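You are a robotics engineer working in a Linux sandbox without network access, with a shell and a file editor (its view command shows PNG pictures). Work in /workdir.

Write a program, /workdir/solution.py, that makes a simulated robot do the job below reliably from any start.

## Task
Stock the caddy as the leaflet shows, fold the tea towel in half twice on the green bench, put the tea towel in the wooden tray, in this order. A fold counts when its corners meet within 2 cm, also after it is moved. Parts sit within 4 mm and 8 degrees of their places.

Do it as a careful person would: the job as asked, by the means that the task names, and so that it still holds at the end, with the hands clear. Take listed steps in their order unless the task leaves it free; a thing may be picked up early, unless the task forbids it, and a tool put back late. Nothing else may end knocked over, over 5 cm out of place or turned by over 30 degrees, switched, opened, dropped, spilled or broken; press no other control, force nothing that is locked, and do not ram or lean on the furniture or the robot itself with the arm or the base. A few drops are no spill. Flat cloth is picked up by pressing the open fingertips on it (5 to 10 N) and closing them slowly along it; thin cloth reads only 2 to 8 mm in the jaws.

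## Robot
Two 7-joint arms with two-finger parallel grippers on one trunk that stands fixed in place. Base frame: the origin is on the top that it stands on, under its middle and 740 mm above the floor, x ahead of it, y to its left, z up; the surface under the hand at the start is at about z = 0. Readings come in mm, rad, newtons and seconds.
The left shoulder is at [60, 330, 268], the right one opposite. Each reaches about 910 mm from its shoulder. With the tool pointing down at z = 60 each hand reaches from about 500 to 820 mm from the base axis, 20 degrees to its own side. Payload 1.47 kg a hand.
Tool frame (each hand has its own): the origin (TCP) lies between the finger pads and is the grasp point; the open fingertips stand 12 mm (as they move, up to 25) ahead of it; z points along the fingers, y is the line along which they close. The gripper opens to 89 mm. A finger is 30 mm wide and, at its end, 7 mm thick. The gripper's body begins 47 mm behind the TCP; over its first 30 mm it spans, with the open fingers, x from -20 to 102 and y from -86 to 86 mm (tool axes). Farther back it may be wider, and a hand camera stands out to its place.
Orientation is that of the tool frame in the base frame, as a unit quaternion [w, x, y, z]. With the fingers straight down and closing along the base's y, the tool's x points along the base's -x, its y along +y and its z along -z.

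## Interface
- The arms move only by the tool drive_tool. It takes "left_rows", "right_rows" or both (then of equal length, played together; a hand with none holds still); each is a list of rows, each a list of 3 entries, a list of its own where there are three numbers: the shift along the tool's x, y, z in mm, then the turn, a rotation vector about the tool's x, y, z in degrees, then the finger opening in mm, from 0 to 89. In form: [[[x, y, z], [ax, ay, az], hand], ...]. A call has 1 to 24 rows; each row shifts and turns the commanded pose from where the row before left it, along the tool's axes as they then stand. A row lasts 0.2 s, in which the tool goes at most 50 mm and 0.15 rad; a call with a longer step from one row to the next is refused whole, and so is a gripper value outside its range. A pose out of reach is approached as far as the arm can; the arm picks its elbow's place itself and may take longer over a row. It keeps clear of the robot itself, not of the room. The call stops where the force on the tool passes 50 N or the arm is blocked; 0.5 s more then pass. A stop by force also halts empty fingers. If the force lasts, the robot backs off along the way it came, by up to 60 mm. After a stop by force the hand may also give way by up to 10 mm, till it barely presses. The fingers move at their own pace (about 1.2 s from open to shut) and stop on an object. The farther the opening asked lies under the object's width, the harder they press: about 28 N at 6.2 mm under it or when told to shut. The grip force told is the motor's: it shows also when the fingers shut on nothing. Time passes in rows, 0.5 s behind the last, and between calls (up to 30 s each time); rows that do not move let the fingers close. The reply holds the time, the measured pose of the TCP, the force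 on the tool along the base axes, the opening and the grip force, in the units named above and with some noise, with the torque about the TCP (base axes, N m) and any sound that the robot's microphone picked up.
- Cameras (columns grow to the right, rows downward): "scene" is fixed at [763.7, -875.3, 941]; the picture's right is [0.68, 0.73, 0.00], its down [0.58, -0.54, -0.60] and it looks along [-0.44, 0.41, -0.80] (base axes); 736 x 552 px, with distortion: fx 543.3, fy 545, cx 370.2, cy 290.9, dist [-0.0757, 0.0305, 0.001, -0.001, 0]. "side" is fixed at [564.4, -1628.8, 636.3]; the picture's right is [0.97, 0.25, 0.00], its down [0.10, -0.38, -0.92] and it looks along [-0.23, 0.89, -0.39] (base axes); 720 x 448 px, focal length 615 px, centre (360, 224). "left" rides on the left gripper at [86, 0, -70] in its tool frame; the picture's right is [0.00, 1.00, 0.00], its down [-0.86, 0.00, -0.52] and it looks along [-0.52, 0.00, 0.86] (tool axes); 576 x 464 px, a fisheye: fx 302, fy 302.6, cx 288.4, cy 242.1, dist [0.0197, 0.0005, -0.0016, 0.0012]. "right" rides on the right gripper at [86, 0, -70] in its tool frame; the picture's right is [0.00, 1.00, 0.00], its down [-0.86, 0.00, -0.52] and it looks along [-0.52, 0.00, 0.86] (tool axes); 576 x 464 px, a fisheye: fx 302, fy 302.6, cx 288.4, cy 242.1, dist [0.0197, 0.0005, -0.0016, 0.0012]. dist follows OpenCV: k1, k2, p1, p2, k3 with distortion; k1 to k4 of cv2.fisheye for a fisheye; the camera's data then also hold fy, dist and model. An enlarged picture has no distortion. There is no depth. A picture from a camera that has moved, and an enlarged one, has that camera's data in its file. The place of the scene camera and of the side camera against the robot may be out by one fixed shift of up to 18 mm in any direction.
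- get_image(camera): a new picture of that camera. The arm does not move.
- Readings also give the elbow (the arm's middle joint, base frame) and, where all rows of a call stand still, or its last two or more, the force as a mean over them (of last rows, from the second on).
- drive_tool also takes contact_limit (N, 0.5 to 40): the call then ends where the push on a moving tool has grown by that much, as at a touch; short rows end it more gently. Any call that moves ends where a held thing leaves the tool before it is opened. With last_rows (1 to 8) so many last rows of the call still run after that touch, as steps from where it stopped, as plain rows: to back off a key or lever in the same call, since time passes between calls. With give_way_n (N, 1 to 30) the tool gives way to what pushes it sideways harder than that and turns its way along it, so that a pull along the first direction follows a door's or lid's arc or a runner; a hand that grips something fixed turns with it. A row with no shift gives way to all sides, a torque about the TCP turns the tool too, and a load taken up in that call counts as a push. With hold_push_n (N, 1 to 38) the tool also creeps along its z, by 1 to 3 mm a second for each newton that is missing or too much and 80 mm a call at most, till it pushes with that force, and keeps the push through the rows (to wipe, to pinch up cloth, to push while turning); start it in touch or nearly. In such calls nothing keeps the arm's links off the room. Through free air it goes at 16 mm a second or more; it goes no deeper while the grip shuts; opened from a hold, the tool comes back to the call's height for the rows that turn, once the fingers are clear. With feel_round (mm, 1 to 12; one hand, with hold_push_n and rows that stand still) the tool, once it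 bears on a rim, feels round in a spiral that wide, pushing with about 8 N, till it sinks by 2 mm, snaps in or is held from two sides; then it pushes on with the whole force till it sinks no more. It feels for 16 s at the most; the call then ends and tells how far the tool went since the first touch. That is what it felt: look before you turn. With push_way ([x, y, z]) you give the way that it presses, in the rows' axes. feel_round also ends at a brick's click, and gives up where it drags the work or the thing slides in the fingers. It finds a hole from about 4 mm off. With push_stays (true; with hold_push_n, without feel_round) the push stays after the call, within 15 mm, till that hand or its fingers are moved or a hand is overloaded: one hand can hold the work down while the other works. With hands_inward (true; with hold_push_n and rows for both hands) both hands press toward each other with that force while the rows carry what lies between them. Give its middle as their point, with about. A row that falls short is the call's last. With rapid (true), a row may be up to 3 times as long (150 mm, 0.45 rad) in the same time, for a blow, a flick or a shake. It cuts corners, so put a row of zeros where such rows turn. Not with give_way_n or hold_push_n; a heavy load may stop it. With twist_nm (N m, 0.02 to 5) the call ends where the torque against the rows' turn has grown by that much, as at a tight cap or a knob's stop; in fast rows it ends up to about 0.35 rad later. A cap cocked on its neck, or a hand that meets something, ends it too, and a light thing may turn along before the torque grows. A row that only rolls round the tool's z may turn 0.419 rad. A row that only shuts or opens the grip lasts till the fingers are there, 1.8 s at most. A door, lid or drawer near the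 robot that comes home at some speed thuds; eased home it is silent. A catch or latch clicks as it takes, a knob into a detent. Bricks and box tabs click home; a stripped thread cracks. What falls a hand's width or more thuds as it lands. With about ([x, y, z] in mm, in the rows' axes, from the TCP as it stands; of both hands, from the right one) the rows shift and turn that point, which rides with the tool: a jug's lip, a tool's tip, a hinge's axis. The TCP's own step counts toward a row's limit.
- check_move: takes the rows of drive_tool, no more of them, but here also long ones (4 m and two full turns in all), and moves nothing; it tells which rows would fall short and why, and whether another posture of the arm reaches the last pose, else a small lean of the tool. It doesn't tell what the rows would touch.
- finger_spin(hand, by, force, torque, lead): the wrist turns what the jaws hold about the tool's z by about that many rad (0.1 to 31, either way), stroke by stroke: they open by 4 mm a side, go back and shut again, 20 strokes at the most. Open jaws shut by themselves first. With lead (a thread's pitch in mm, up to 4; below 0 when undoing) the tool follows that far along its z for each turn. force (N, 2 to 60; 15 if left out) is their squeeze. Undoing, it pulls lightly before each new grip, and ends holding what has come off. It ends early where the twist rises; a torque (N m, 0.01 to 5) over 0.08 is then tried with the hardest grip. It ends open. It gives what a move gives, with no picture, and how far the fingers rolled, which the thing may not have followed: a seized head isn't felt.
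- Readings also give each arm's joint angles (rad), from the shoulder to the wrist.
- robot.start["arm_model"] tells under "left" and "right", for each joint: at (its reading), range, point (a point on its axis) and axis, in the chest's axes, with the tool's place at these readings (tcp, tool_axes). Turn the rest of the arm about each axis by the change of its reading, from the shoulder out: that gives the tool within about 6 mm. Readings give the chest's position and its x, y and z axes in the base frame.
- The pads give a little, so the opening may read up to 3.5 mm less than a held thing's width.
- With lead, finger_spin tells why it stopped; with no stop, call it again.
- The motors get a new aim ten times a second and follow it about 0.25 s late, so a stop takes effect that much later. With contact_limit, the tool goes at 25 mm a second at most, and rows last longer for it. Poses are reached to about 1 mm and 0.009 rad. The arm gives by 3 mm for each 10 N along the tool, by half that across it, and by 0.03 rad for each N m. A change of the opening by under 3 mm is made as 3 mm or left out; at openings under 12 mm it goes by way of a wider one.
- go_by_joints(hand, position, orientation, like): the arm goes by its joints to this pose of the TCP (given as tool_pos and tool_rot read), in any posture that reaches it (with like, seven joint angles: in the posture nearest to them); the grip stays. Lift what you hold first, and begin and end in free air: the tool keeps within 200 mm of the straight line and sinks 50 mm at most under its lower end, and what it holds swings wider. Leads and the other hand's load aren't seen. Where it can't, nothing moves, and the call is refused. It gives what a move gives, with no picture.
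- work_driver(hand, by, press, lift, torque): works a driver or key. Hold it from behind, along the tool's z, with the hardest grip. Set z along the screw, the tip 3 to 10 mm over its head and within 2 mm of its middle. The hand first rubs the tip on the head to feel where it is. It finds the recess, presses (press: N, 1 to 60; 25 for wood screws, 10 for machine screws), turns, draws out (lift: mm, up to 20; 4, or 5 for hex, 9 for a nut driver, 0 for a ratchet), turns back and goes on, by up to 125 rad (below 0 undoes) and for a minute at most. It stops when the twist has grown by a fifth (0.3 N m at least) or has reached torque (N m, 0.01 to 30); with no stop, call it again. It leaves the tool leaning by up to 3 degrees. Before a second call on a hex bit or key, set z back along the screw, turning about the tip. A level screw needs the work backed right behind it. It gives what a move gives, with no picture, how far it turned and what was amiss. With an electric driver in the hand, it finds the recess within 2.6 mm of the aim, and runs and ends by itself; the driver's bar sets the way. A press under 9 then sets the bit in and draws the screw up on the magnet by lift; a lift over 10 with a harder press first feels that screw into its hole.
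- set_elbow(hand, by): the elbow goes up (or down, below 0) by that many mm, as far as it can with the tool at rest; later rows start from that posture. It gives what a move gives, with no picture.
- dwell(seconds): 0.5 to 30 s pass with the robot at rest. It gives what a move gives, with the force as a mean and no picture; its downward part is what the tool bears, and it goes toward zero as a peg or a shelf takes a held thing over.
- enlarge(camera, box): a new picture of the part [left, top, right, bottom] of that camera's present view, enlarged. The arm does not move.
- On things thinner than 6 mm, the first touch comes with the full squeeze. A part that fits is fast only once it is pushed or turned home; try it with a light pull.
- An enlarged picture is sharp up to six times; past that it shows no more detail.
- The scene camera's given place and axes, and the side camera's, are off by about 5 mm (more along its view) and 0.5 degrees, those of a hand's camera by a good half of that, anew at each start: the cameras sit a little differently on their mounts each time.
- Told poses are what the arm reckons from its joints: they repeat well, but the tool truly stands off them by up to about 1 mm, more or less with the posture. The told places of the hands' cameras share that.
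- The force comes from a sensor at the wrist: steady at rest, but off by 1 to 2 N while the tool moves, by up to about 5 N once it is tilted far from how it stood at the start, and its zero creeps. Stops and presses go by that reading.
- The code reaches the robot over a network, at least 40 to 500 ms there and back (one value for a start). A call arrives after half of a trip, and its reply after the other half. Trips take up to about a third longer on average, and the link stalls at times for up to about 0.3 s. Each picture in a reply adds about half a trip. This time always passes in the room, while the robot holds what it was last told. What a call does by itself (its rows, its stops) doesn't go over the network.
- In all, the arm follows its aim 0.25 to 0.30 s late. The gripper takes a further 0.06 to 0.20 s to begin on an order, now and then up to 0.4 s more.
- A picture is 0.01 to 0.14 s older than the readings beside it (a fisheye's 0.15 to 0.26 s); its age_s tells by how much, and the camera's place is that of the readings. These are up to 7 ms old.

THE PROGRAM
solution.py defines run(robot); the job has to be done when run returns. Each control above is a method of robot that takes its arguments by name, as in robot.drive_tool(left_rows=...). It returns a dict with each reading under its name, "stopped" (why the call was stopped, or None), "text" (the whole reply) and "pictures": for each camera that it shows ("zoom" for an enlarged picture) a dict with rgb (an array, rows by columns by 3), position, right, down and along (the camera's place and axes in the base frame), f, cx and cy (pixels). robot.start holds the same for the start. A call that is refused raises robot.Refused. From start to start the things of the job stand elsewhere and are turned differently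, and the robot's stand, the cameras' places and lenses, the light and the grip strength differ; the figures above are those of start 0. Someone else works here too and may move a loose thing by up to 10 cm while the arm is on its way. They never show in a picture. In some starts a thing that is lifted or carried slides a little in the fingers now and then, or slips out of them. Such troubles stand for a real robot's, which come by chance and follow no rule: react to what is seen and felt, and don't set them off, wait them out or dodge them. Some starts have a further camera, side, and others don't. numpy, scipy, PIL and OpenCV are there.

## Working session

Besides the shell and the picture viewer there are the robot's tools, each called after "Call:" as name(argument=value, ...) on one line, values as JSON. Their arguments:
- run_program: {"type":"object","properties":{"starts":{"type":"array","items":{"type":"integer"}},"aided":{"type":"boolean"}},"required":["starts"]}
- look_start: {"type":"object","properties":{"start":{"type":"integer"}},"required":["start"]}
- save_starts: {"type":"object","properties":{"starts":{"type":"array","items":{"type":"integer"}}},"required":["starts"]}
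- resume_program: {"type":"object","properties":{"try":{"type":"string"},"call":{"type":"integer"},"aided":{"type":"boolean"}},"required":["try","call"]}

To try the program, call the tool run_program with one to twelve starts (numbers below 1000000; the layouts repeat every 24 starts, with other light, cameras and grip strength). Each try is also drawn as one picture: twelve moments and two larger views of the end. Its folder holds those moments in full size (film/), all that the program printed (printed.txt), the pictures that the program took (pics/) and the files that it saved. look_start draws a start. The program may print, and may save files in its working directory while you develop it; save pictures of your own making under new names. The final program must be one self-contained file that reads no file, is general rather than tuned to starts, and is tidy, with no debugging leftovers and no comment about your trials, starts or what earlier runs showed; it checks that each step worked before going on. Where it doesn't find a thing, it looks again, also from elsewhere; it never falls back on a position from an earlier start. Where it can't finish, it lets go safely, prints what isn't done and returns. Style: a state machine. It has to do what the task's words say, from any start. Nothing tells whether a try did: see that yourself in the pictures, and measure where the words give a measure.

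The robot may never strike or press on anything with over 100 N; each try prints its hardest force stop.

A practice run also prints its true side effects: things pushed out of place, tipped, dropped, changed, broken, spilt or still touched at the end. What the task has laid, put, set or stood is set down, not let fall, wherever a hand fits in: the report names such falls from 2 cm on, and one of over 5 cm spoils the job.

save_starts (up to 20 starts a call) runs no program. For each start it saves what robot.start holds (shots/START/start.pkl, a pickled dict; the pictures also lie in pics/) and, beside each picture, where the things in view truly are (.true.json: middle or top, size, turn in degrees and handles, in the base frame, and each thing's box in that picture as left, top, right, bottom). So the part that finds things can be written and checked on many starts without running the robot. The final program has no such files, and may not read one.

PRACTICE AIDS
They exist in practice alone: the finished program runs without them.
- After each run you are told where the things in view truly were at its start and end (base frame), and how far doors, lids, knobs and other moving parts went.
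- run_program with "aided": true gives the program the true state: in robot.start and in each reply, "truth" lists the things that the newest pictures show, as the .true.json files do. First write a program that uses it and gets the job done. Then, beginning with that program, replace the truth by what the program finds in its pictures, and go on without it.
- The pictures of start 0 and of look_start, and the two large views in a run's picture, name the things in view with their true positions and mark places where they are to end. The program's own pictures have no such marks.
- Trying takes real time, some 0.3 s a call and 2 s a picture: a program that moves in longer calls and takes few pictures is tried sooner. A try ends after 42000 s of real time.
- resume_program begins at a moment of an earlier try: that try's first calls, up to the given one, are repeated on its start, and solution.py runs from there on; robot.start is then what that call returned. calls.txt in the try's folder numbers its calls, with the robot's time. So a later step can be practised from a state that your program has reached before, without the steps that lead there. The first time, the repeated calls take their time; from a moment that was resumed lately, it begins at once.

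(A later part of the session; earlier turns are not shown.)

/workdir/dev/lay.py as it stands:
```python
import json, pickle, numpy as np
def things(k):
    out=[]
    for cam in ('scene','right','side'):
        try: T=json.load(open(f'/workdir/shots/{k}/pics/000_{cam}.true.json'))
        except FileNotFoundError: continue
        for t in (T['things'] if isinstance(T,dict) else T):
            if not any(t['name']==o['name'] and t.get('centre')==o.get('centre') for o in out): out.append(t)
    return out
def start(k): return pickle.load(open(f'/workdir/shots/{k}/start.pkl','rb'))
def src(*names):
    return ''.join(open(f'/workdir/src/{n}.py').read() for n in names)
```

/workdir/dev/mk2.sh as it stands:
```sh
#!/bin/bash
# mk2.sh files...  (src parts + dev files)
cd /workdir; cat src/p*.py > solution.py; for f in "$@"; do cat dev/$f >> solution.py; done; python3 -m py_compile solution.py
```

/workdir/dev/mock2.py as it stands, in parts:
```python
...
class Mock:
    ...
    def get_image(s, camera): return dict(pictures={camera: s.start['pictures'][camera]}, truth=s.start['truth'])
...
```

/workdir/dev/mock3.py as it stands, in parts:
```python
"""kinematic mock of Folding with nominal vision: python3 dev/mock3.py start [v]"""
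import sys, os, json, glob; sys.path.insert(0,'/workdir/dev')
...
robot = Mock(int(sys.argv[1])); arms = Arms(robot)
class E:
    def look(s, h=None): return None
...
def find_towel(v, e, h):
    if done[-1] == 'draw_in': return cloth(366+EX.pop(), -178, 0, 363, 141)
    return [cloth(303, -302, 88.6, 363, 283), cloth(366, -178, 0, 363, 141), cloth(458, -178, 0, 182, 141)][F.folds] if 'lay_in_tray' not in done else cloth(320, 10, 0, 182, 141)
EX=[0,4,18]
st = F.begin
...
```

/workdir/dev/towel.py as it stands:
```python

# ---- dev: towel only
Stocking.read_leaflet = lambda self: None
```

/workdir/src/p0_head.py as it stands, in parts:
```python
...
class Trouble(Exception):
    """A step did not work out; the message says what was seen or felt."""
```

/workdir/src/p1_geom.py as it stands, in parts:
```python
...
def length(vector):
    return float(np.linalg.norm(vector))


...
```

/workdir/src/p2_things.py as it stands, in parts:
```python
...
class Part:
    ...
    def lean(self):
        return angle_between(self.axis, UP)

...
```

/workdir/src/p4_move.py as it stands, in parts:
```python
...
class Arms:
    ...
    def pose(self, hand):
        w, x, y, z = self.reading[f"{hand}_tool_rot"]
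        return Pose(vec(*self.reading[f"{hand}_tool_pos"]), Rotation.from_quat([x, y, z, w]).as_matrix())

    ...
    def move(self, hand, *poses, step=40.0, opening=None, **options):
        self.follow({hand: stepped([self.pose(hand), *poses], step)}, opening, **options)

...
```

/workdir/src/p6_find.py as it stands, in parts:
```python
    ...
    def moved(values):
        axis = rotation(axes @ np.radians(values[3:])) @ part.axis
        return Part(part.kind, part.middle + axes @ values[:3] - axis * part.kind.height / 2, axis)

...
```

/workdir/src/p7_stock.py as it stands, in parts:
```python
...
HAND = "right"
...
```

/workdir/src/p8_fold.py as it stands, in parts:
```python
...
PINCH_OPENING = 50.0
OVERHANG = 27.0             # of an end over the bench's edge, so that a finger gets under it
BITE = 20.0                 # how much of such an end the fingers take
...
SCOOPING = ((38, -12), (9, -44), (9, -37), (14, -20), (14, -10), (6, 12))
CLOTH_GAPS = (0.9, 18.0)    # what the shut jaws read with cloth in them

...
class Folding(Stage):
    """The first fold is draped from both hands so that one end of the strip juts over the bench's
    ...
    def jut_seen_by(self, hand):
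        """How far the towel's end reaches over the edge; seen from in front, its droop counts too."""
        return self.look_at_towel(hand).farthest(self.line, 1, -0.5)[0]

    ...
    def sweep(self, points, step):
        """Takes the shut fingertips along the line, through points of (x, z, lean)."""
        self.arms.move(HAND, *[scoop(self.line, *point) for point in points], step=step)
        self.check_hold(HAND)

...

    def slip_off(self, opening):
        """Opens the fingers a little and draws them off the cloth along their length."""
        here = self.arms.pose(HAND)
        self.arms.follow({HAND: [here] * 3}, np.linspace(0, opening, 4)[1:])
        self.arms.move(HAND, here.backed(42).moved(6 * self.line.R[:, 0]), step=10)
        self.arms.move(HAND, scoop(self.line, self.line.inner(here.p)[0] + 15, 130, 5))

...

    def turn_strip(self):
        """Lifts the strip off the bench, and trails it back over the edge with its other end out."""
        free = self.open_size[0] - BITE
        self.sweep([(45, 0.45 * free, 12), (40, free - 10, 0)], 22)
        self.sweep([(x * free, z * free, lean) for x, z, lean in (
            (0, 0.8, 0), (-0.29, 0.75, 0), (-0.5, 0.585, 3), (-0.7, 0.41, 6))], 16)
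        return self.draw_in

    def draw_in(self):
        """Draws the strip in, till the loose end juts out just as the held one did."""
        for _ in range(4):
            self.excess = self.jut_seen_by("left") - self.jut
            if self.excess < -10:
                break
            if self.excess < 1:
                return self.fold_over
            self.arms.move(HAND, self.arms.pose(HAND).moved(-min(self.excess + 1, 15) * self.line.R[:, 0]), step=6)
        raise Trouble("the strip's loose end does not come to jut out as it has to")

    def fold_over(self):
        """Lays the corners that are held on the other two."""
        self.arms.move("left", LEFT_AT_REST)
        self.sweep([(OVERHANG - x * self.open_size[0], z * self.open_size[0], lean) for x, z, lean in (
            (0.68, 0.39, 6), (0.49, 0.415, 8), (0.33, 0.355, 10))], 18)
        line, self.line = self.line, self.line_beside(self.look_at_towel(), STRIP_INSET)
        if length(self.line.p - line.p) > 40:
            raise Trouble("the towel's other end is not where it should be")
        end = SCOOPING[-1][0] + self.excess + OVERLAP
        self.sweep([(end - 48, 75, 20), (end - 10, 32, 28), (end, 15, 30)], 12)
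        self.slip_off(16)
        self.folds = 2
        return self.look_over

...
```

```bash
cd /workdir; cat src/p7_stock.py
```

```text
# --------------------------------------------------------------------------- stocking the caddy

HAND = "right"
LEFT_HALF_TURNED = Pose(vec(510, 70, 270), hanging(-90))        # its wrist turns this way round only
LEFT_AT_REST = Pose(vec(530, 220, 230), hanging(0))
HOME = Pose(vec(370, -690, 340), hanging(0, 4, 0))
HOME_JOINTS = (0.42, 0.65, -1.7, 1.6, 0.51, 1.67, -1.28)        # the elbow is swung forward
TURNED_LOOKOUTS = [Pose(vec(210, -690, 320), hanging(180)), Pose(vec(290, -760, 300), hanging(-90))]
LOOKOUTS = [HOME, *[Pose(vec(x, y, 330), hanging(side)) for x, y, side in (
    (390, -540, 0), (300, -820, 0), (220, -680, 0), (460, -720, 0), (380, -340, 0), (290, -760, -90))]]
SHIFTS_AT_THE_RIM = (0, 0, 1.2, -1.2, 0, 2.4, -2.4, 3.6)        # along the camera's line of sight


class Stage:
    """A part of the job as a state machine. Each state returns the next one, and the last None."""

    def __init__(self, arms, eyes, kinematics):
        self.arms, self.eyes, self.kinematics = arms, eyes, kinematics

    def obstacles(self):
        raise NotImplementedError

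    def travel(self, goal, opening=89):
        """Takes the empty hand to a pose by a free way, if there is one."""
        here = self.arms.pose(HAND)
        if length(here.p - goal.p) < 5 and length(turn_of(here.R.T @ goal.R)) < 0.03:
            return True
        found = route(self.kinematics, self.arms.joints(HAND), here, goal, self.arms.opening[HAND], self.obstacles())
        if found:
            late = np.arange(len(found[0])) >= len(found[0]) // 2
            self.arms.follow({HAND: found[0]}, np.where(late, opening, self.arms.opening[HAND]))
        return bool(found)

    def look_round(self, lookouts):
        """Yields the views gathered so far, from one lookout after the other."""
        views = []
        for pose in lookouts:
            if self.travel(pose):
                views.append(self.eyes.look())
                yield views


class Stocking(Stage):
    def __init__(self, arms, eyes, kinematics):
        super().__init__(arms, eyes, kinematics)
        self.caddy = self.leaflet = None
        self.plan = {}          # the kind of part for each hole, in the leaflet's order of steps
        self.filled = []        # holes that have their part
        self.loose = []         # parts that are not in the caddy
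        self.snags = []         # points at which the fingers met something unforeseen
        self.part = self.hole = self.foot = self.grasp = self.load = self.way = None
        self.width, self.misses = 0.0, 0

    # ---- what is known of the bench

    @property
    def free_holes(self):
        return [hole for hole in HOLES if hole not in self.filled]

    def parts(self, but=None):
        stocked = [seated(self.plan[hole], self.caddy, hole) for hole in self.filled]
        return stocked + [part for part in self.loose if part is not but]

    def obstacles(self, but=None):
        fixed = [caddy_skin(self.caddy), leaflet_skin(self.leaflet)] if self.leaflet else [np.zeros((0, 3))]
        return np.vstack(fixed + self.snags + [part.skin() for part in self.parts(but)])

    def unhidden(self, views, part):
        """The views without what stands in front of this part."""
        def in_front(view):
            return [other.skin() for other in self.parts()
                    if 12 < length(other.middle - part.middle)
                    and length((other.middle - view.camera.p)[:2]) < length((part.middle - view.camera.p)[:2])
                    and other.lean < 30]

        return [view.without(in_front(view)) for view in views]

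    def is_stocked(self, views, hole):
        wanted = seated(self.plan[hole].beyond(hole.depth + 2), self.caddy, hole)
        views = self.unhidden(views, wanted)
        part, support = fit_part(views, wanted, (5, 4, 3, 2), (1.5, 1.5, 2, 1.5, 1.5, 0.01))
        fit = support * agreement(views, part_patches(part.kind), part.frame)
        return fit > GOOD_FIT * (0.6 if hole in self.filled else 1.3) and length(part.foot - wanted.foot) < 5

    def take_stock(self, views):
        """Finds the caddy and all parts anew; tells the names of those that the views don't show."""
        bare = [view.without([part.skin() for part in self.parts()]) for view in views]
        caddy, fit = fit_caddy(bare, self.caddy, self.free_holes, (6, 4, 3, 2))
        if fit < GOOD_FIT:
            caddy, fit = find_shifted_caddy(views, self.caddy, self.free_holes)
        if fit < GOOD_FIT:
            return ["caddy"]
        self.caddy = caddy
        filled = [hole for hole in self.plan if self.is_stocked(views, hole)]
        wanted, loose = [kind for hole, kind in self.plan.items() if hole not in filled], []
        for known in self.loose:
            part, fit = refit(self.unhidden(views, known), known, (5, 4, 3, 2))
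            if fit > GOOD_FIT and part.kind in wanted:
                wanted.remove(part.kind)
                loose.append(part)
        for kind in list(wanted) if len(views) > 1 else ():
            twins = [part for part in loose + [seated(self.plan[h], caddy, h) for h in filled] if part.kind is kind]
            part, fit = find_part([view.without([twin.skin() for twin in twins]) for view in views], kind, caddy)
            if fit > GOOD_FIT:
                wanted.remove(kind)
                loose.append(part)
        if not wanted:
            self.filled, self.loose = filled, loose
        return [kind.name for kind in wanted]

    def free_spots(self, part):
        """Places on the open bench where this part would be out of the way."""
        spots = at_height(grid(np.arange(240, 470, 25), np.arange(-940, -540, 25)), 0)
        room = np.linalg.norm(spots[:, None, :2] - self.obstacles()[:, :2], axis=2).min(1)
        merit = np.minimum(room, 130) - 0.05 * np.linalg.norm(spots - part.foot, axis=1)
        return [spots[i] for i in np.argsort(-merit)[:3] if room[i] > 70]

    # ---- moves

    def go_home(self):
        if self.travel(HOME):
            self.arms.take_posture(HAND, HOME_JOINTS)

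    def holds_part(self):
        return self.load is not None and abs(self.arms.gap(HAND) - self.width) < 4

    def check_hold(self):
        if not self.holds_part():
            raise Trouble(f"the {self.part.kind.name} is not in the fingers")

    def look_at_load(self, also=()):
        """Measures how the part sits in the fingers; gives the pictures, which also show points."""
        view, tool = self.eyes.look(), self.arms.pose(HAND)
        pictures = [view, self.eyes.zoom(view, np.vstack([self.load.carried_by(tool).skin(), *also]))]
        load, fit = fit_load(pictures, tool, self.load)
        self.check_hold()
        if fit < GOOD_FIT:
            raise Trouble(f"the {load.kind.name} can't be made out in the fingers")
        self.load = load
        return [picture.without([part.skin() for part in [load.carried_by(tool), *self.parts(self.part)]])
                for picture in pictures]

    def let_go(self):
        self.arms.grip(HAND, self.width + 8)
        self.load = None
        self.arms.move(HAND, *way_off(self.arms.pose(HAND))[1:], step=20)

    def take_on(self, errands, hole):
        """Plans the best of these errands, each a part and the point for its foot, if one works."""
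        choice = choose_grasp(self.kinematics, self.arms.joints(HAND), self.arms.pose(HAND),
                              [(part, foot, self.obstacles(part)) for part, foot in errands])
        if choice:
            self.part, self.foot, self.grasp, self.way = choice
            self.hole, self.misses, self.width = hole, 0, grip_width(self.part.relative_to(self.grasp))
        return bool(choice)

    # ---- states

    def get_bearings(self):
        """Finds the leaflet and the caddy, on which the camera's mount is measured as well."""
        self.arms.move("left", LEFT_HALF_TURNED, LEFT_AT_REST)
        self.eyes.mount = ORIGIN
        for views in self.look_round(TURNED_LOOKOUTS + LOOKOUTS):
            if len(views) > len(TURNED_LOOKOUTS):
                caddy, mount, fit = calibrate(views, find_empty_caddy(views)[0])
                views = [Picture(view.data, mount, view.covers) for view in views]
                leaflet, leaflet_fit = find_leaflet(views)
                if min(fit, leaflet_fit) > GOOD_FIT:
                    self.caddy, self.leaflet, self.eyes.mount = caddy, leaflet, mount
                    self.go_home()
                    return self.read_leaflet
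        raise Trouble("the caddy or the leaflet is not to be seen")

    def read_leaflet(self):
        plan = self.leaflet.outer(on_plan(CORNERS * CADDY_SIZE / 2))
        for views in self.look_round([Pose(vec(360, plan[:, 1].mean() + aside, 320), hanging(0, 8, 0))
                                      for aside in (0, -80, 80)]):
            close = self.eyes.zoom(views[-1], plan)
            bottles = read_plan(close, fit_leaflet([close], self.leaflet, (6, 4, 2))[0])
            if bottles:
                self.plan = {**dict.fromkeys(BRUSH_HOLES[::-1], BRUSH), BEAKER_HOLE: BEAKER,
                             **dict(zip(BOTTLE_HOLES, bottles))}
                return self.survey
        raise Trouble("the plan on the leaflet can't be read")

    def survey(self):
        missing = ["way to a lookout"]
        self.go_home()
        for views in self.look_round(LOOKOUTS):
            missing = self.take_stock(views)
            if not missing:
                return self.choose if self.free_holes else None
        raise Trouble("not found: " + ", ".join(missing))

    def choose(self):
        """Plans the next part's way into the caddy; failing that, makes room for it."""
        self.go_home()
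        kind = next(kind for hole, kind in self.plan.items() if hole not in self.filled)
        parts = [part for part in self.loose if part.kind is kind]
        for hole in [hole for hole in self.plan if self.plan[hole] is kind and hole not in self.filled]:
            if self.take_on([(part, seated(kind, self.caddy, hole).foot) for part in parts], hole):
                return self.approach

        def distance(other):
            return distance_to_line(other.skin(), parts[0].foot, parts[0].at(kind.height + 100))

        near = [other for other in self.loose if other.kind not in (kind, BRUSH) and distance(other) < 100]
        for other in sorted(near, key=distance) + parts * (kind is not BRUSH):
            if self.take_on([(other, spot) for spot in self.free_spots(other)], None):
                return self.approach
        self.snags = []
        raise Trouble(f"there is no way to bring the {kind.name} into the caddy")

    def approach(self):
        """Goes over the part and makes sure where it is."""
        self.arms.follow({HAND: self.way}, self.width + JAW_PLAY)
        view = self.eyes.look()
        part, support = fit_part([self.eyes.zoom(view, self.part.skin())], self.part, (6, 5, 3, 2, 1), (4, 4, 3, 2, 2, 3))
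        if support * agreement([view], part_patches(part.kind), part.frame) < GOOD_FIT:
            raise Trouble(f"the {part.kind.name} is no longer where it was seen")
        turn = rotation(swing(self.part.axis, part.axis)) if part.lean > 3 else np.eye(3)
        self.grasp = Pose(part.middle + turn @ (self.grasp.p - self.part.middle), turn @ self.grasp.R)
        self.loose = [part if other is self.part else other for other in self.loose]
        self.part = part
        return self.pick

    def pick(self):
        self.arms.move(HAND, over(self.grasp, APPROACH - 15), step=15)
        if self.arms.feel(HAND, self.grasp, 5, 6) > 5:
            opening = self.arms.gap(HAND)
            self.snags.append(self.arms.pose(HAND).outer([(0, side * (opening / 2 + 4), fingertip(opening))
                                                          for side in (-1, 1)]))
            raise Trouble(f"the fingers met something on their way to the {self.part.kind.name}")
        self.arms.grip(HAND, self.width - 7)
        self.load = self.part.relative_to(self.grasp)
        self.check_hold()
        self.arms.move(HAND, lifted(self.grasp, self.load), step=15)
        self.look_at_load()
        return self.carry

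    def carry(self):
        obstacles = self.obstacles(self.part)
        way = way_to_land(self.kinematics, self.arms.joints(HAND), self.arms.pose(HAND), self.load,
                          landings(self.load, self.foot, obstacles, LEAST_ROOM / 3), obstacles)
        if way is None:
            raise Trouble(f"there is no way to set the {self.part.kind.name} down as it is held")
        self.arms.follow({HAND: way})
        return self.line_up if self.hole else self.set_aside

    def set_aside(self):
        self.look_at_load()
        landing = standing(self.load, self.foot, self.arms.pose(HAND).R)
        self.arms.move(HAND, landing.raised(50), landing.raised(20), step=10)
        self.arms.feel(HAND, landing.raised(-2), 2, 4)
        self.loose = [Part(part.kind, self.foot, UP) if part is self.part else part for part in self.loose]
        self.let_go()
        return self.survey

    def line_up(self):
        """Sees the part and its hole in the same pictures, and brings the one over the other."""
        pictures = self.look_at_load([mouth_of(self.caddy, self.hole) + self.hole.radius * circle(8)])
        caddy, fit = fit_caddy(pictures, self.caddy, self.free_holes, (6, 4, 3, 2, 1))
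        if fit < GOOD_FIT:
            raise Trouble("the caddy is no longer where it was seen")
        self.caddy, self.foot = caddy, seated(self.part.kind, caddy, self.hole).foot
        here = self.arms.pose(HAND)
        held, landing = self.load.carried_by(here), standing(self.load, self.foot, here.R)
        if held.lean > 6:
            self.arms.move(HAND, here.raised(20))
            return self.carry
        if held.lean > 2:
            self.arms.move(HAND, above(landing, self.load), step=5)
            return self.line_up
        self.arms.move(HAND, landing.raised(self.hole.depth + 5), step=5)
        return self.insert

    def insert(self):
        """Lowers the part into its hole, gently at the rim; from there it goes back up."""
        here, depth = self.arms.pose(HAND), self.hole.depth
        sight = heading(angle_of(self.foot - here.outer(vec(86, 0, -70))))
        landing = standing(self.load, self.foot + SHIFTS_AT_THE_RIM[self.misses] * sight, here.R)
        way = stepped([here, landing.raised(depth + 2.5), landing.raised(depth - 8)], 1.0)
        self.arms.play({HAND: way}, contact_limit=3)
        left = length(self.arms.pose(HAND).p - landing.p)
        if left < depth - 4.5 and self.holds_part():
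            left = self.arms.feel(HAND, self.arms.pose(HAND).raised(-left), 3, 7)
        self.check_hold()
        if left < 8:
            return self.release
        self.arms.move(HAND, above(self.arms.pose(HAND), self.load), step=5)
        self.misses += 1
        if self.misses == len(SHIFTS_AT_THE_RIM):
            raise Trouble(f"the {self.part.kind.name} does not go into its hole")
        return self.line_up

    def release(self):
        self.loose = [part for part in self.loose if part is not self.part]
        self.filled.append(self.hole)
        self.snags = []
        self.let_go()
        return self.survey

    def recover(self):
        """Puts a part that is still held back where it was, and gets the hand clear."""
        here = self.arms.pose(HAND)
        if self.holds_part():
            self.arms.move(HAND, here.raised(max(0.0, 70 - self.load.carried_by(here).foot[2])), step=15)
            back = route(self.kinematics, self.arms.joints(HAND), self.arms.pose(HAND), lifted(self.grasp, self.load),
                         self.width, self.obstacles(self.part), self.load)
            if back:
                self.arms.follow({HAND: back[0]})
            self.arms.feel(HAND, self.grasp if back else self.arms.pose(HAND).raised(-200), 3, 5)
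            self.let_go()
        elif here.p[2] < 200:
            if self.load:
                self.arms.grip(HAND, self.width + 8)
            self.arms.move(HAND, over(here, 200 - here.p[2]), step=20)
        self.load = None
        return self.survey if self.plan else self.get_bearings
```

```bash
cd /workdir; cp -r src bak/src_024; python3 - <<'E'
import re
p='src/p8_fold.py'; s=open(p).read()
old=s[s.index("    def turn_strip(self):"):s.index("    def fold_over(self):")]
new='''    def turn_strip(self):
        """Lifts the strip off the bench, and trails it back over the edge with its other end out."""
        free = self.open_size[0] - BITE
        for _ in range(3):
            self.sweep([(45, 0.45 * free, 12), (40, free - 10, 0)], 22)
            self.sweep([(x * free, z * free, lean) for x, z, lean in TRAILING], 16)
            jut = self.draw_in()
            if LOOSE_JUTS[0] < jut < LOOSE_JUTS[1]:
                self.excess = jut - self.jut
                return self.fold_over
        raise Trouble("the strip's loose end does not come to jut out as it has to")

'''
s=s.replace(old,new)
s=s.replace('''    def slip_off(self, opening):''','''    def draw_in(self):
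        """Draws the trailing strip in, ever more gently; tells how far its loose end then juts out."""
        start = self.arms.pose(HAND)
        while (jut := self.jut_seen_by("left")) >= LOOSE_JUTS[1] and length(self.arms.pose(HAND).p - start.p) < 40:
            step = np.clip((jut - LOOSE_JUTS[1]) / 3, 2, 8)
            self.arms.move(HAND, self.arms.pose(HAND).moved(-step * self.line.R[:, 0]), step=2)
        return jut

    def slip_off(self, opening):''')
s=s.replace('''CLOTH_GAPS =''','''# The fingertips' way as they trail the strip: x and z as shares of its free length, and the lean.
TRAILING = ((0, 0.8, 0), (-0.29, 0.75, 0), (-0.5, 0.585, 5), (-0.65, 0.42, 12), (-0.74, 0.28, 20))
LOOSE_JUTS = (16.0, 27.0)   # how far its loose end may be left to jut out; a longer one droops
CLOTH_GAPS =''')
s=s.replace("OVERHANG = 27.0 ","OVERHANG = 26.0 ")
open(p,'w').write(s)
p='dev/mock3.py'; s=open(p).read()
s=s.replace("if done[-1] == 'draw_in'","if done[-1] == 'turn_strip'").replace("EX=[0,4,18]","EX=[-2,4,10,18,22,26,30]")
open(p,'w').write(s)
E
python3 dev/mock3.py 0 v | cut -c1-220 | sed -n '/turn_strip/,/look_over/p'
```

```text
turn_strip 76
   27 right 15 [ 560. -179.  356.] [ 0.38  0.16 -0.1   1.48  0.02  1.5   1.85] slack 1.20(j7) ex 104 ey -192 jump 0.08 
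   28 right 14 [ 398. -179.  262.] [ 0.45 -0.34 -0.03  2.28  0.    1.23  1.99] slack 0.88(j4) ex -26 ey -200 jump 0.08 
   29 right 13 [ 275. -179.  119.] [ 0.51 -0.29 -0.03  2.65  0.17  1.1   1.96] slack 0.51(j4) ex -45 ey -207 jump 0.04 
   30 right 4 [ 267. -179.  119.] [ 0.52 -0.31 -0.02  2.67  0.18  1.1   1.96] slack 0.49(j4) ex -17 ey -207 jump 0.01 
   31 right 4 [ 259. -179.  119.] [ 0.53 -0.34 -0.02  2.69  0.18  1.1   1.97] slack 0.47(j4) ex -23 ey -207 jump 0.01 
   32 right 4 [ 252. -179.  119.] [ 0.53 -0.36 -0.01  2.71  0.19  1.1   1.98] slack 0.45(j4) ex -29 ey -208 jump 0.01 
   33 right 3 [ 246. -179.  119.] [ 0.54 -0.38 -0.    2.73  0.19  1.1   1.99] slack 0.43(j4) ex -33 ey -209 jump 0.01 
   34 right 2 [ 243. -179.  119.] [ 0.54 -0.39 -0.    2.74  0.2   1.1   1.99] slack 0.42(j4) ex -35 ey -209 jump 0.01 
   35 right 1 [ 241. -179.  119.] [ 0.54 -0.4   0.    2.74  0.2   1.11  1.99] slack 0.41(j4) ex -37 ey -209 jump 0.01 
fold_over 94
   36 left 6 [530. 220. 230.] [ 0.23  0.04  0.    1.99 -0.    1.11  0.23] slack 1.17(j4) ex 72 ey 327 jump 0.15 
   37 right 13 [ 431. -179.  153.] [ 0.43 -0.01 -0.07  2.26  0.07  1.06  1.89] slack 0.43(j4) ex -62 ey -202 jump 0.07 
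   38 right 15 [ 538. -179.   36.] [ 0.31  0.76 -0.08  1.5   0.18  1.4   1.73] slack 0.94(j4) ex 71 ey -190 jump 0.06 
   39 right 3 [ 538. -179.   36.] [ 0.31  0.76 -0.08  1.5   0.18  1.4   1.73] slack 1.30(j2) ex 252 ey -190 jump 0.00 
   40 right 5 [ 565. -179.   73.] [ 0.29  0.8  -0.08  1.31  0.17  1.54  1.74] slack 1.26(j2) ex 254 ey -191 jump 0.04 
   41 right 4 [ 555. -179.  154.] [ 0.4   0.3  -0.13  1.87  0.07  1.06  1.81] slack 1.24(j7) ex 138 ey -191 jump 0.17 
look_over 108
```

```bash
cd /workdir; python3 - <<'E'
p='src/p8_fold.py'; s=open(p).read()
old=s[s.index("        start = self.arms.pose(HAND)\n        while"):s.index("    def slip_off(self")]
new='''        start, drawn = self.arms.pose(HAND), 0.0
        while (jut := self.jut_seen_by("left")) >= LOOSE_JUTS[1] and drawn < 40:
            drawn += np.clip((jut - LOOSE_JUTS[1]) / 3, 2, 8)
            self.arms.move(HAND, start.moved(-drawn * self.line.R[:, 0]), step=2)
        return jut

'''
s=s.replace(old,new)
s=s.replace("(0.68, 0.39, 6), (0.49, 0.415, 8), (0.33, 0.355, 10))","(0.64, 0.37, 14), (0.49, 0.415, 10), (0.33, 0.355, 10))")
open(p,'w').write(s)
E
cat > dev/var.py <<'E'

# ---- dev: variants
_hold = Folding.check_hold
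def _check(self, *h):
    self.eyes.robot.get_image(camera='scene'); return _hold(self, *h)
Folding.check_hold = _check
def _stop(self): self.eyes.look(); return None
Folding.recover = _stop
E
python3 dev/mock3.py 0 | cut -c1-200 | tail; dev/mk2.sh towel.py var.py log.py
```

```text
   14 right 18 [ 228. -259.  167.] [ 0.58 -0.73  0.23  2.84 -0.21  1.36  0.81] slack 0.32(j4) ex -104 ey -117 jump 0.13 
   15 right 21 [ 228. -114.   35.] [ 0.6  -0.07  0.41  2.74 -0.19  0.71  1.16] slack 0.32(j4) ex -96 ey -113 jump 0.04 
look_over 54
take_strip 57
turn_strip 76
fold_over 94
look_over 108
lift_out 111
lay_in_tray 131
look_over 144
```

Call:
run_program(starts=[0,1,3,5,6,7,8,10], aided=true)

```text
start 0: the program ran to its end; ended at 188 s after 99 calls; force stops 0; side effects: none; picture: runs/025_start0/film.png
truly, at the start (base frame, mm): paint caddy middle [183.0, -655.0, 23.0], turned 106.0 degrees; rinsing beaker middle [331.0, -815.0, 35.0], turned 63.0 degrees; purple paint bottle middle [430.0, -783.0, 50.0], turned 177.0 degrees; orange paint bottle middle [425.0, -700.0, 50.0], turned 159.0 degrees; black paint bottle middle [365.0, -703.0, 50.0], turned -179.0 degrees; stubby brush middle [392.0, -639.0, 22.0], turned 99.0 degrees; stubby brush middle [385.0, -597.0, 22.0], turned 99.0 degrees; stubby brush middle [378.0, -556.0, 22.0], turned 99.0 degrees; tea towel middle [300.0, -306.0, 1.0], its own corners [[449.0, -121.0, 1.0], [166.0, -119.0, 1.0], [157.0, -482.0, 1.0], [440.0, -485.0, 1.0]], 100% lying open; green bench top [170.0, -280.0, 0.0], turned 90.0 degrees; towel tray top [320.0, 10.0, 5.0], turned 90.0 degrees; leaflet middle [-30.0, -709.0, 133.0], turned 90.0 degrees; wooden tray middle [320.0, 10.0, 15.0], turned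 90.0 degrees
truly, at the end (base frame, mm): paint caddy middle [183.0, -655.0, 23.0], turned 106.0 degrees; rinsing beaker middle [331.0, -815.0, 35.0], turned 63.0 degrees; purple paint bottle middle [430.0, -783.0, 50.0], turned 177.0 degrees; orange paint bottle middle [425.0, -700.0, 50.0], turned 159.0 degrees; black paint bottle middle [365.0, -703.0, 50.0], turned -179.0 degrees; stubby brush middle [392.0, -639.0, 22.0], turned 99.0 degrees; stubby brush middle [385.0, -597.0, 22.0], turned 99.0 degrees; stubby brush middle [378.0, -556.0, 22.0], turned 99.0 degrees; tea towel middle [324.0, 8.0, 9.0], its own corners [[414.0, -63.0, 10.0], [414.0, -53.0, 9.0], [409.0, -57.0, 7.0], [407.0, -62.0, 6.0]], 27% lying open; green bench top [170.0, -280.0, 0.0], turned 90.0 degrees; towel tray top [320.0, 10.0, 5.0], turned 90.0 degrees; wooden tray middle [320.0, 10.0, 15.0], turned 90.0 degrees

start 1: the program ran to its end; ended at 184 s after 97 calls; force stops 0; side effects: none; picture: runs/025_start1/film.png
truly, at the start (base frame, mm): paint caddy middle [147.0, -657.0, 23.0], turned 92.0 degrees; rinsing beaker middle [303.0, -824.0, 35.0], turned 66.0 degrees; purple paint bottle middle [423.0, -820.0, 50.0], turned -157.0 degrees; orange paint bottle middle [456.0, -681.0, 50.0], turned -160.0 degrees; black paint bottle middle [254.0, -734.0, 50.0], turned -140.0 degrees; stubby brush middle [398.0, -617.0, 22.0], turned 79.0 degrees; stubby brush middle [406.0, -576.0, 22.0], turned 79.0 degrees; stubby brush middle [414.0, -534.0, 22.0], turned 79.0 degrees; tea towel middle [300.0, -306.0, 1.0], its own corners [[449.0, -121.0, 1.0], [166.0, -119.0, 1.0], [157.0, -482.0, 1.0], [441.0, -484.0, 1.0]], 100% lying open; green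 bench top [170.0, -280.0, 0.0], turned 90.0 degrees; towel tray top [320.0, 10.0, 5.0], turned 90.0 degrees; wooden tray middle [320.0, 10.0, 15.0], turned 90.0 degrees; leaflet middle [-40.0, -644.0, 133.0], turned 94.0 degrees
truly, at the end (base frame, mm): paint caddy middle [147.0, -657.0, 23.0], turned 92.0 degrees; rinsing beaker middle [303.0, -824.0, 35.0], turned 66.0 degrees; purple paint bottle middle [423.0, -820.0, 50.0], turned -157.0 degrees; orange paint bottle middle [456.0, -681.0, 50.0], turned -160.0 degrees; black paint bottle middle [254.0, -734.0, 50.0], turned -140.0 degrees; stubby brush middle [398.0, -617.0, 22.0], turned 79.0 degrees; stubby brush middle [406.0, -576.0, 22.0], turned 79.0 degrees; stubby brush middle [414.0, -534.0, 22.0], turned 79.0 degrees; tea towel middle [332.0, 9.0, 9.0], its own corners [[424.0, -61.0, 11.0], [420.0, -54.0, 9.0], [420.0, -51.0, 8.0], [416.0, -57.0, 6.0]], 27% lying open; green bench top [170.0, -280.0, 0.0], turned 90.0 degrees; towel tray top [320.0, 10.0, 5.0], turned 90.0 degrees; wooden tray middle [320.0, 10.0, 15.0], turned 90.0 degrees

start 3: the program ran to its end; ended at 188 s after 95 calls; force stops 0; side effects: none; picture: runs/025_start3/film.png
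truly, at the start (base frame, mm): paint caddy middle [192.0, -643.0, 23.0], turned 87.0 degrees; rinsing beaker middle [372.0, -759.0, 35.0], turned 86.0 degrees; purple paint bottle middle [477.0, -761.0, 50.0], turned -157.0 degrees; orange paint bottle middle [310.0, -605.0, 50.0], turned 165.0 degrees; black paint bottle middle [353.0, -672.0, 50.0], turned -164.0 degrees; stubby brush middle [444.0, -601.0, 22.0], turned 111.0 degrees; stubby brush middle [429.0, -562.0, 22.0], turned 111.0 degrees; stubby brush middle [414.0, -522.0, 22.0], turned 111.0 degrees; tea towel middle [300.0, -306.0, 1.0], its own corners [[449.0, -121.0, 1.0], [166.0, -119.0, 1.0], [157.0, -482.0, 1.0], [440.0, -485.0, 1.0]], 100% lying open; green bench top [170.0, -280.0, 0.0], turned 90.0 degrees; towel tray top [320.0, 10.0, 5.0], turned 90.0 degrees; leaflet middle [-11.0, -643.0, 133.0], turned 98.0 degrees; wooden tray middle [320.0, 10.0, 15.0], turned 90.0 degrees
truly, at the end (base frame, mm): paint caddy middle [192.0, -643.0, 23.0], turned 87.0 degrees; rinsing beaker middle [372.0, -759.0, 35.0], turned 86.0 degrees; purple paint bottle middle [477.0, -761.0, 50.0], turned -157.0 degrees; orange paint bottle middle [310.0, -605.0, 50.0], turned 165.0 degrees; black paint bottle middle [353.0, -672.0, 50.0], turned -164.0 degrees; stubby brush middle [444.0, -601.0, 22.0], turned 111.0 degrees; stubby brush middle [429.0, -562.0, 22.0], turned 111.0 degrees; stubby brush middle [414.0, -522.0, 22.0], turned 111.0 degrees; tea towel middle [320.0, 6.0, 9.0], its own corners [[411.0, -61.0, 10.0], [409.0, -55.0, 9.0], [407.0, -54.0, 7.0], [406.0, -61.0, 6.0]], 27% lying open; green bench top [170.0, -280.0, 0.0], turned 90.0 degrees; towel tray top [320.0, 10.0, 5.0],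 turned 90.0 degrees; wooden tray middle [320.0, 10.0, 15.0], turned 90.0 degrees

start 5: the program ran to its end; ended at 189 s after 99 calls; force stops 0; side effects: none; picture: runs/025_start5/film.png
truly, at the start (base frame, mm): paint caddy middle [169.0, -615.0, 23.0], turned 91.0 degrees; rinsing beaker middle [196.0, -850.0, 35.0], turned 82.0 degrees; purple paint bottle middle [465.0, -760.0, 50.0], turned -170.0 degrees; orange paint bottle middle [393.0, -692.0, 50.0], turned 168.0 degrees; black paint bottle middle [335.0, -712.0, 50.0], turned 172.0 degrees; stubby brush middle [430.0, -621.0, 22.0], turned 82.0 degrees; stubby brush middle [436.0, -580.0, 22.0], turned 82.0 degrees; stubby brush middle [442.0, -538.0, 22.0], turned 82.0 degrees; tea towel middle [300.0, -306.0, 1.0], its own corners [[449.0, -121.0, 1.0], [166.0, -119.0, 1.0], [157.0, -482.0, 1.0], [440.0, -485.0, 1.0]], 100% lying open; green bench top [170.0, -280.0, 0.0], turned 90.0 degrees; towel tray top [320.0, 10.0, 5.0], turned 90.0 degrees; leaflet middle [-44.0, -644.0, 133.0], turned 95.0 degrees; wooden tray middle [320.0, 10.0, 15.0], turned 90.0 degrees
truly, at the end (base frame, mm): paint caddy middle [169.0, -615.0, 23.0], turned 91.0 degrees; rinsing beaker middle [196.0, -850.0, 35.0], turned 82.0 degrees; purple paint bottle middle [465.0, -760.0, 50.0], turned -170.0 degrees; orange paint bottle middle [393.0, -692.0, 50.0], turned 168.0 degrees; black paint bottle middle [335.0, -712.0, 50.0], turned 172.0 degrees; stubby brush middle [430.0, -621.0, 22.0], turned 82.0 degrees; stubby brush middle [436.0, -580.0, 22.0], turned 82.0 degrees; stubby brush middle [442.0, -538.0, 22.0], turned 82.0 degrees; tea towel middle [325.0, 6.0, 9.0],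 its own corners [[415.0, -63.0, 10.0], [413.0, -56.0, 9.0], [412.0, -57.0, 7.0], [409.0, -63.0, 6.0]], 27% lying open; green bench top [170.0, -280.0, 0.0], turned 90.0 degrees; towel tray top [320.0, 10.0, 5.0], turned 90.0 degrees; wooden tray middle [320.0, 10.0, 15.0], turned 90.0 degrees

start 6: the program ran to its end; ended at 182 s after 97 calls; force stops 0; side effects: none; picture: runs/025_start6/film.png
truly, at the start (base frame, mm): paint caddy middle [143.0, -642.0, 23.0], turned 84.0 degrees; rinsing beaker middle [298.0, -745.0, 35.0], turned 74.0 degrees; purple paint bottle middle [330.0, -871.0, 50.0], turned -179.0 degrees; orange paint bottle middle [451.0, -732.0, 50.0], turned -169.0 degrees; black paint bottle middle [381.0, -713.0, 50.0], turned -158.0 degrees; stubby brush middle [391.0, -611.0, 22.0], turned 57.0 degrees; stubby brush middle [414.0, -576.0, 22.0], turned 57.0 degrees; stubby brush middle [437.0, -541.0, 22.0], turned 57.0 degrees; tea towel middle [300.0, -306.0, 1.0], its own corners [[449.0, -121.0, 1.0], [166.0, -119.0, 1.0], [157.0, -482.0, 1.0], [440.0, -485.0, 1.0]], 100% lying open; green bench top [170.0, -280.0, 0.0], turned 90.0 degrees; towel tray top [320.0, 10.0, 5.0], turned 90.0 degrees; leaflet middle [-59.0, -673.0, 133.0], turned 89.0 degrees; wooden tray middle [320.0, 10.0, 15.0], turned 90.0 degrees
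truly, at the end (base frame, mm): paint caddy middle [143.0, -642.0, 23.0], turned 84.0 degrees; rinsing beaker middle [298.0, -745.0, 35.0], turned 74.0 degrees; purple paint bottle middle [330.0, -871.0, 50.0], turned -179.0 degrees; orange paint bottle middle [451.0, -732.0, 50.0], turned -169.0 degrees; black paint bottle middle [381.0, -713.0, 50.0], turned -158.0 degrees; stubby brush middle [391.0, -611.0, 22.0], turned 57.0 degrees; stubby brush middle [414.0, -576.0, 22.0], turned 57.0 degrees; stubby brush middle [437.0, -541.0, 22.0], turned 57.0 degrees; tea towel middle [329.0, 6.0, 9.0], its own corners [[421.0, -62.0, 10.0], [418.0, -53.0, 9.0], [416.0, -57.0, 8.0], [413.0, -63.0, 6.0]], 27% lying open; green bench top [170.0, -280.0, 0.0], turned 90.0 degrees; towel tray top [320.0, 10.0, 5.0], turned 90.0 degrees; wooden tray middle [320.0, 10.0, 15.0], turned 90.0 degrees

start 7: the program ran to its end; ended at 195 s after 93 calls; force stops 0; side effects: none; picture: runs/025_start7/film.png
truly, at the start (base frame, mm): paint caddy middle [219.0, -618.0, 23.0], turned 92.0 degrees; rinsing beaker middle [310.0, -783.0, 35.0], turned 95.0 degrees; purple paint bottle middle [396.0, -845.0, 50.0], turned 180.0 degrees; orange paint bottle middle [417.0, -736.0, 50.0], turned 161.0 degrees; black paint bottle middle [352.0, -685.0, 50.0], turned 157.0 degrees; stubby brush middle [406.0, -604.0, 22.0], turned 65.0 degrees; stubby brush middle [424.0, -566.0, 22.0], turned 65.0 degrees; stubby brush middle [442.0, -528.0, 22.0], turned 65.0 degrees; tea towel middle [300.0, -306.0, 1.0], its own corners [[449.0, -121.0, 1.0], [166.0, -119.0, 1.0], [157.0, -482.0, 1.0], [441.0, -484.0, 1.0]], 100% lying open; green bench top [170.0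, -280.0, 0.0], turned 90.0 degrees; towel tray top [320.0, 10.0, 5.0], turned 90.0 degrees; leaflet middle [-28.0, -660.0, 133.0], turned 89.0 degrees; wooden tray middle [320.0, 10.0, 15.0], turned 90.0 degrees
truly, at the end (base frame, mm): paint caddy middle [219.0, -618.0, 23.0], turned 92.0 degrees; rinsing beaker middle [310.0, -783.0, 35.0], turned 95.0 degrees; purple paint bottle middle [396.0, -845.0, 50.0], turned 180.0 degrees; orange paint bottle middle [417.0, -736.0, 50.0], turned 161.0 degrees; black paint bottle middle [352.0, -685.0, 50.0], turned 157.0 degrees; stubby brush middle [406.0, -604.0, 22.0], turned 65.0 degrees; stubby brush middle [424.0, -566.0, 22.0], turned 65.0 degrees; stubby brush middle [442.0, -528.0, 22.0], turned 65.0 degrees; tea towel middle [322.0, 7.0, 9.0], its own corners [[412.0, -63.0, 11.0], [408.0, -59.0, 9.0], [408.0, -57.0, 7.0], [404.0, -64.0, 6.0]], 27% lying open; green bench top [170.0, -280.0, 0.0], turned 90.0 degrees; towel tray top [320.0, 10.0, 5.0], turned 90.0 degrees; wooden tray middle [320.0, 10.0, 15.0], turned 90.0 degrees

start 8: the program ran to its end; ended at 203 s after 97 calls; force stops 0; side effects: none; picture: runs/025_start8/film.png
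truly, at the start (base frame, mm): paint caddy middle [135.0, -666.0, 23.0], turned 89.0 degrees; rinsing beaker middle [273.0, -841.0, 35.0], turned 100.0 degrees; purple paint bottle middle [371.0, -847.0, 50.0], turned -162.0 degrees; orange paint bottle middle [477.0, -713.0, 50.0], turned -169.0 degrees; black paint bottle middle [267.0, -733.0, 50.0], turned -160.0 degrees; stubby brush middle [357.0, -630.0, 22.0], turned 94.0 degrees; stubby brush middle [354.0, -589.0, 22.0], turned 94.0 degrees; stubby brush middle [352.0, -547.0, 22.0], turned 94.0 degrees; tea towel middle [300.0, -306.0, 1.0], its own corners [[449.0, -121.0, 1.0], [166.0, -119.0, 1.0], [157.0, -482.0, 1.0], [440.0, -485.0, 1.0]], 100% lying open; green bench top [170.0, -280.0, 0.0], turned 90.0 degrees; towel tray top [320.0, 10.0, 5.0], turned 90.0 degrees; leaflet middle [-57.0, -667.0, 133.0], turned 88.0 degrees; wooden tray middle [320.0, 10.0, 15.0], turned 90.0 degrees
truly, at the end (base frame, mm): paint caddy middle [135.0, -666.0, 23.0], turned 89.0 degrees; rinsing beaker middle [273.0, -841.0, 35.0], turned 100.0 degrees; purple paint bottle middle [371.0, -847.0, 50.0], turned -162.0 degrees; orange paint bottle middle [477.0, -713.0, 50.0], turned -169.0 degrees; black paint bottle middle [267.0, -733.0, 50.0], turned -160.0 degrees; stubby brush middle [357.0, -630.0, 22.0], turned 94.0 degrees; stubby brush middle [354.0, -589.0, 22.0], turned 94.0 degrees; stubby brush middle [352.0, -547.0, 22.0], turned 94.0 degrees; tea towel middle [321.0, 9.0, 9.0], its own corners [[413.0, -60.0, 10.0], [409.0, -49.0, 9.0], [407.0, -52.0, 8.0], [404.0, -61.0, 6.0]], 27% lying open; green bench top [170.0, -280.0, 0.0], turned 90.0 degrees; towel tray top [320.0, 10.0, 5.0], turned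 90.0 degrees; wooden tray middle [320.0, 10.0, 15.0], turned 90.0 degrees

start 10: the program ran to its end; ended at 192 s after 95 calls; force stops 0; side effects: none; picture: runs/025_start10/film.png
truly, at the start (base frame, mm): paint caddy middle [178.0, -628.0, 23.0], turned 94.0 degrees; rinsing beaker middle [213.0, -796.0, 35.0], turned 102.0 degrees; purple paint bottle middle [417.0, -809.0, 50.0], turned 150.0 degrees; orange paint bottle middle [431.0, -737.0, 50.0], turned 170.0 degrees; black paint bottle middle [348.0, -700.0, 50.0], turned 149.0 degrees; stubby brush middle [424.0, -620.0, 22.0], turned 76.0 degrees; stubby brush middle [434.0, -579.0, 22.0], turned 76.0 degrees; stubby brush middle [444.0, -539.0, 22.0], turned 76.0 degrees; tea towel middle [300.0, -306.0, 1.0], its own corners [[449.0, -121.0, 1.0], [166.0, -119.0, 1.0], [157.0, -482.0, 1.0], [440.0, -485.0, 1.0]], 100% lying open; green bench top [170.0, -280.0, 0.0], turned 90.0 degrees; towel tray top [320.0, 10.0, 5.0], turned 90.0 degrees; leaflet middle [-37.0, -640.0, 133.0], turned 82.0 degrees; wooden tray middle [320.0, 10.0, 15.0], turned 90.0 degrees
truly, at the end (base frame, mm): paint caddy middle [178.0, -628.0, 23.0], turned 94.0 degrees; rinsing beaker middle [213.0, -796.0, 35.0], turned 102.0 degrees; purple paint bottle middle [417.0, -809.0, 50.0], turned 150.0 degrees; orange paint bottle middle [431.0, -737.0, 50.0], turned 170.0 degrees; black paint bottle middle [348.0, -700.0, 50.0], turned 149.0 degrees; stubby brush middle [424.0, -620.0, 22.0], turned 76.0 degrees; stubby brush middle [434.0, -579.0, 22.0], turned 76.0 degrees; stubby brush middle [444.0, -539.0, 22.0], turned 76.0 degrees; tea towel middle [323.0, 8.0, 9.0], its own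 corners [[414.0, -64.0, 11.0], [411.0, -57.0, 9.0], [408.0, -56.0, 7.0], [406.0, -62.0, 6.0]], 26% lying open; green bench top [170.0, -280.0, 0.0], turned 90.0 degrees; towel tray top [320.0, 10.0, 5.0], turned 90.0 degrees; wooden tray middle [320.0, 10.0, 15.0], turned 90.0 degrees
```

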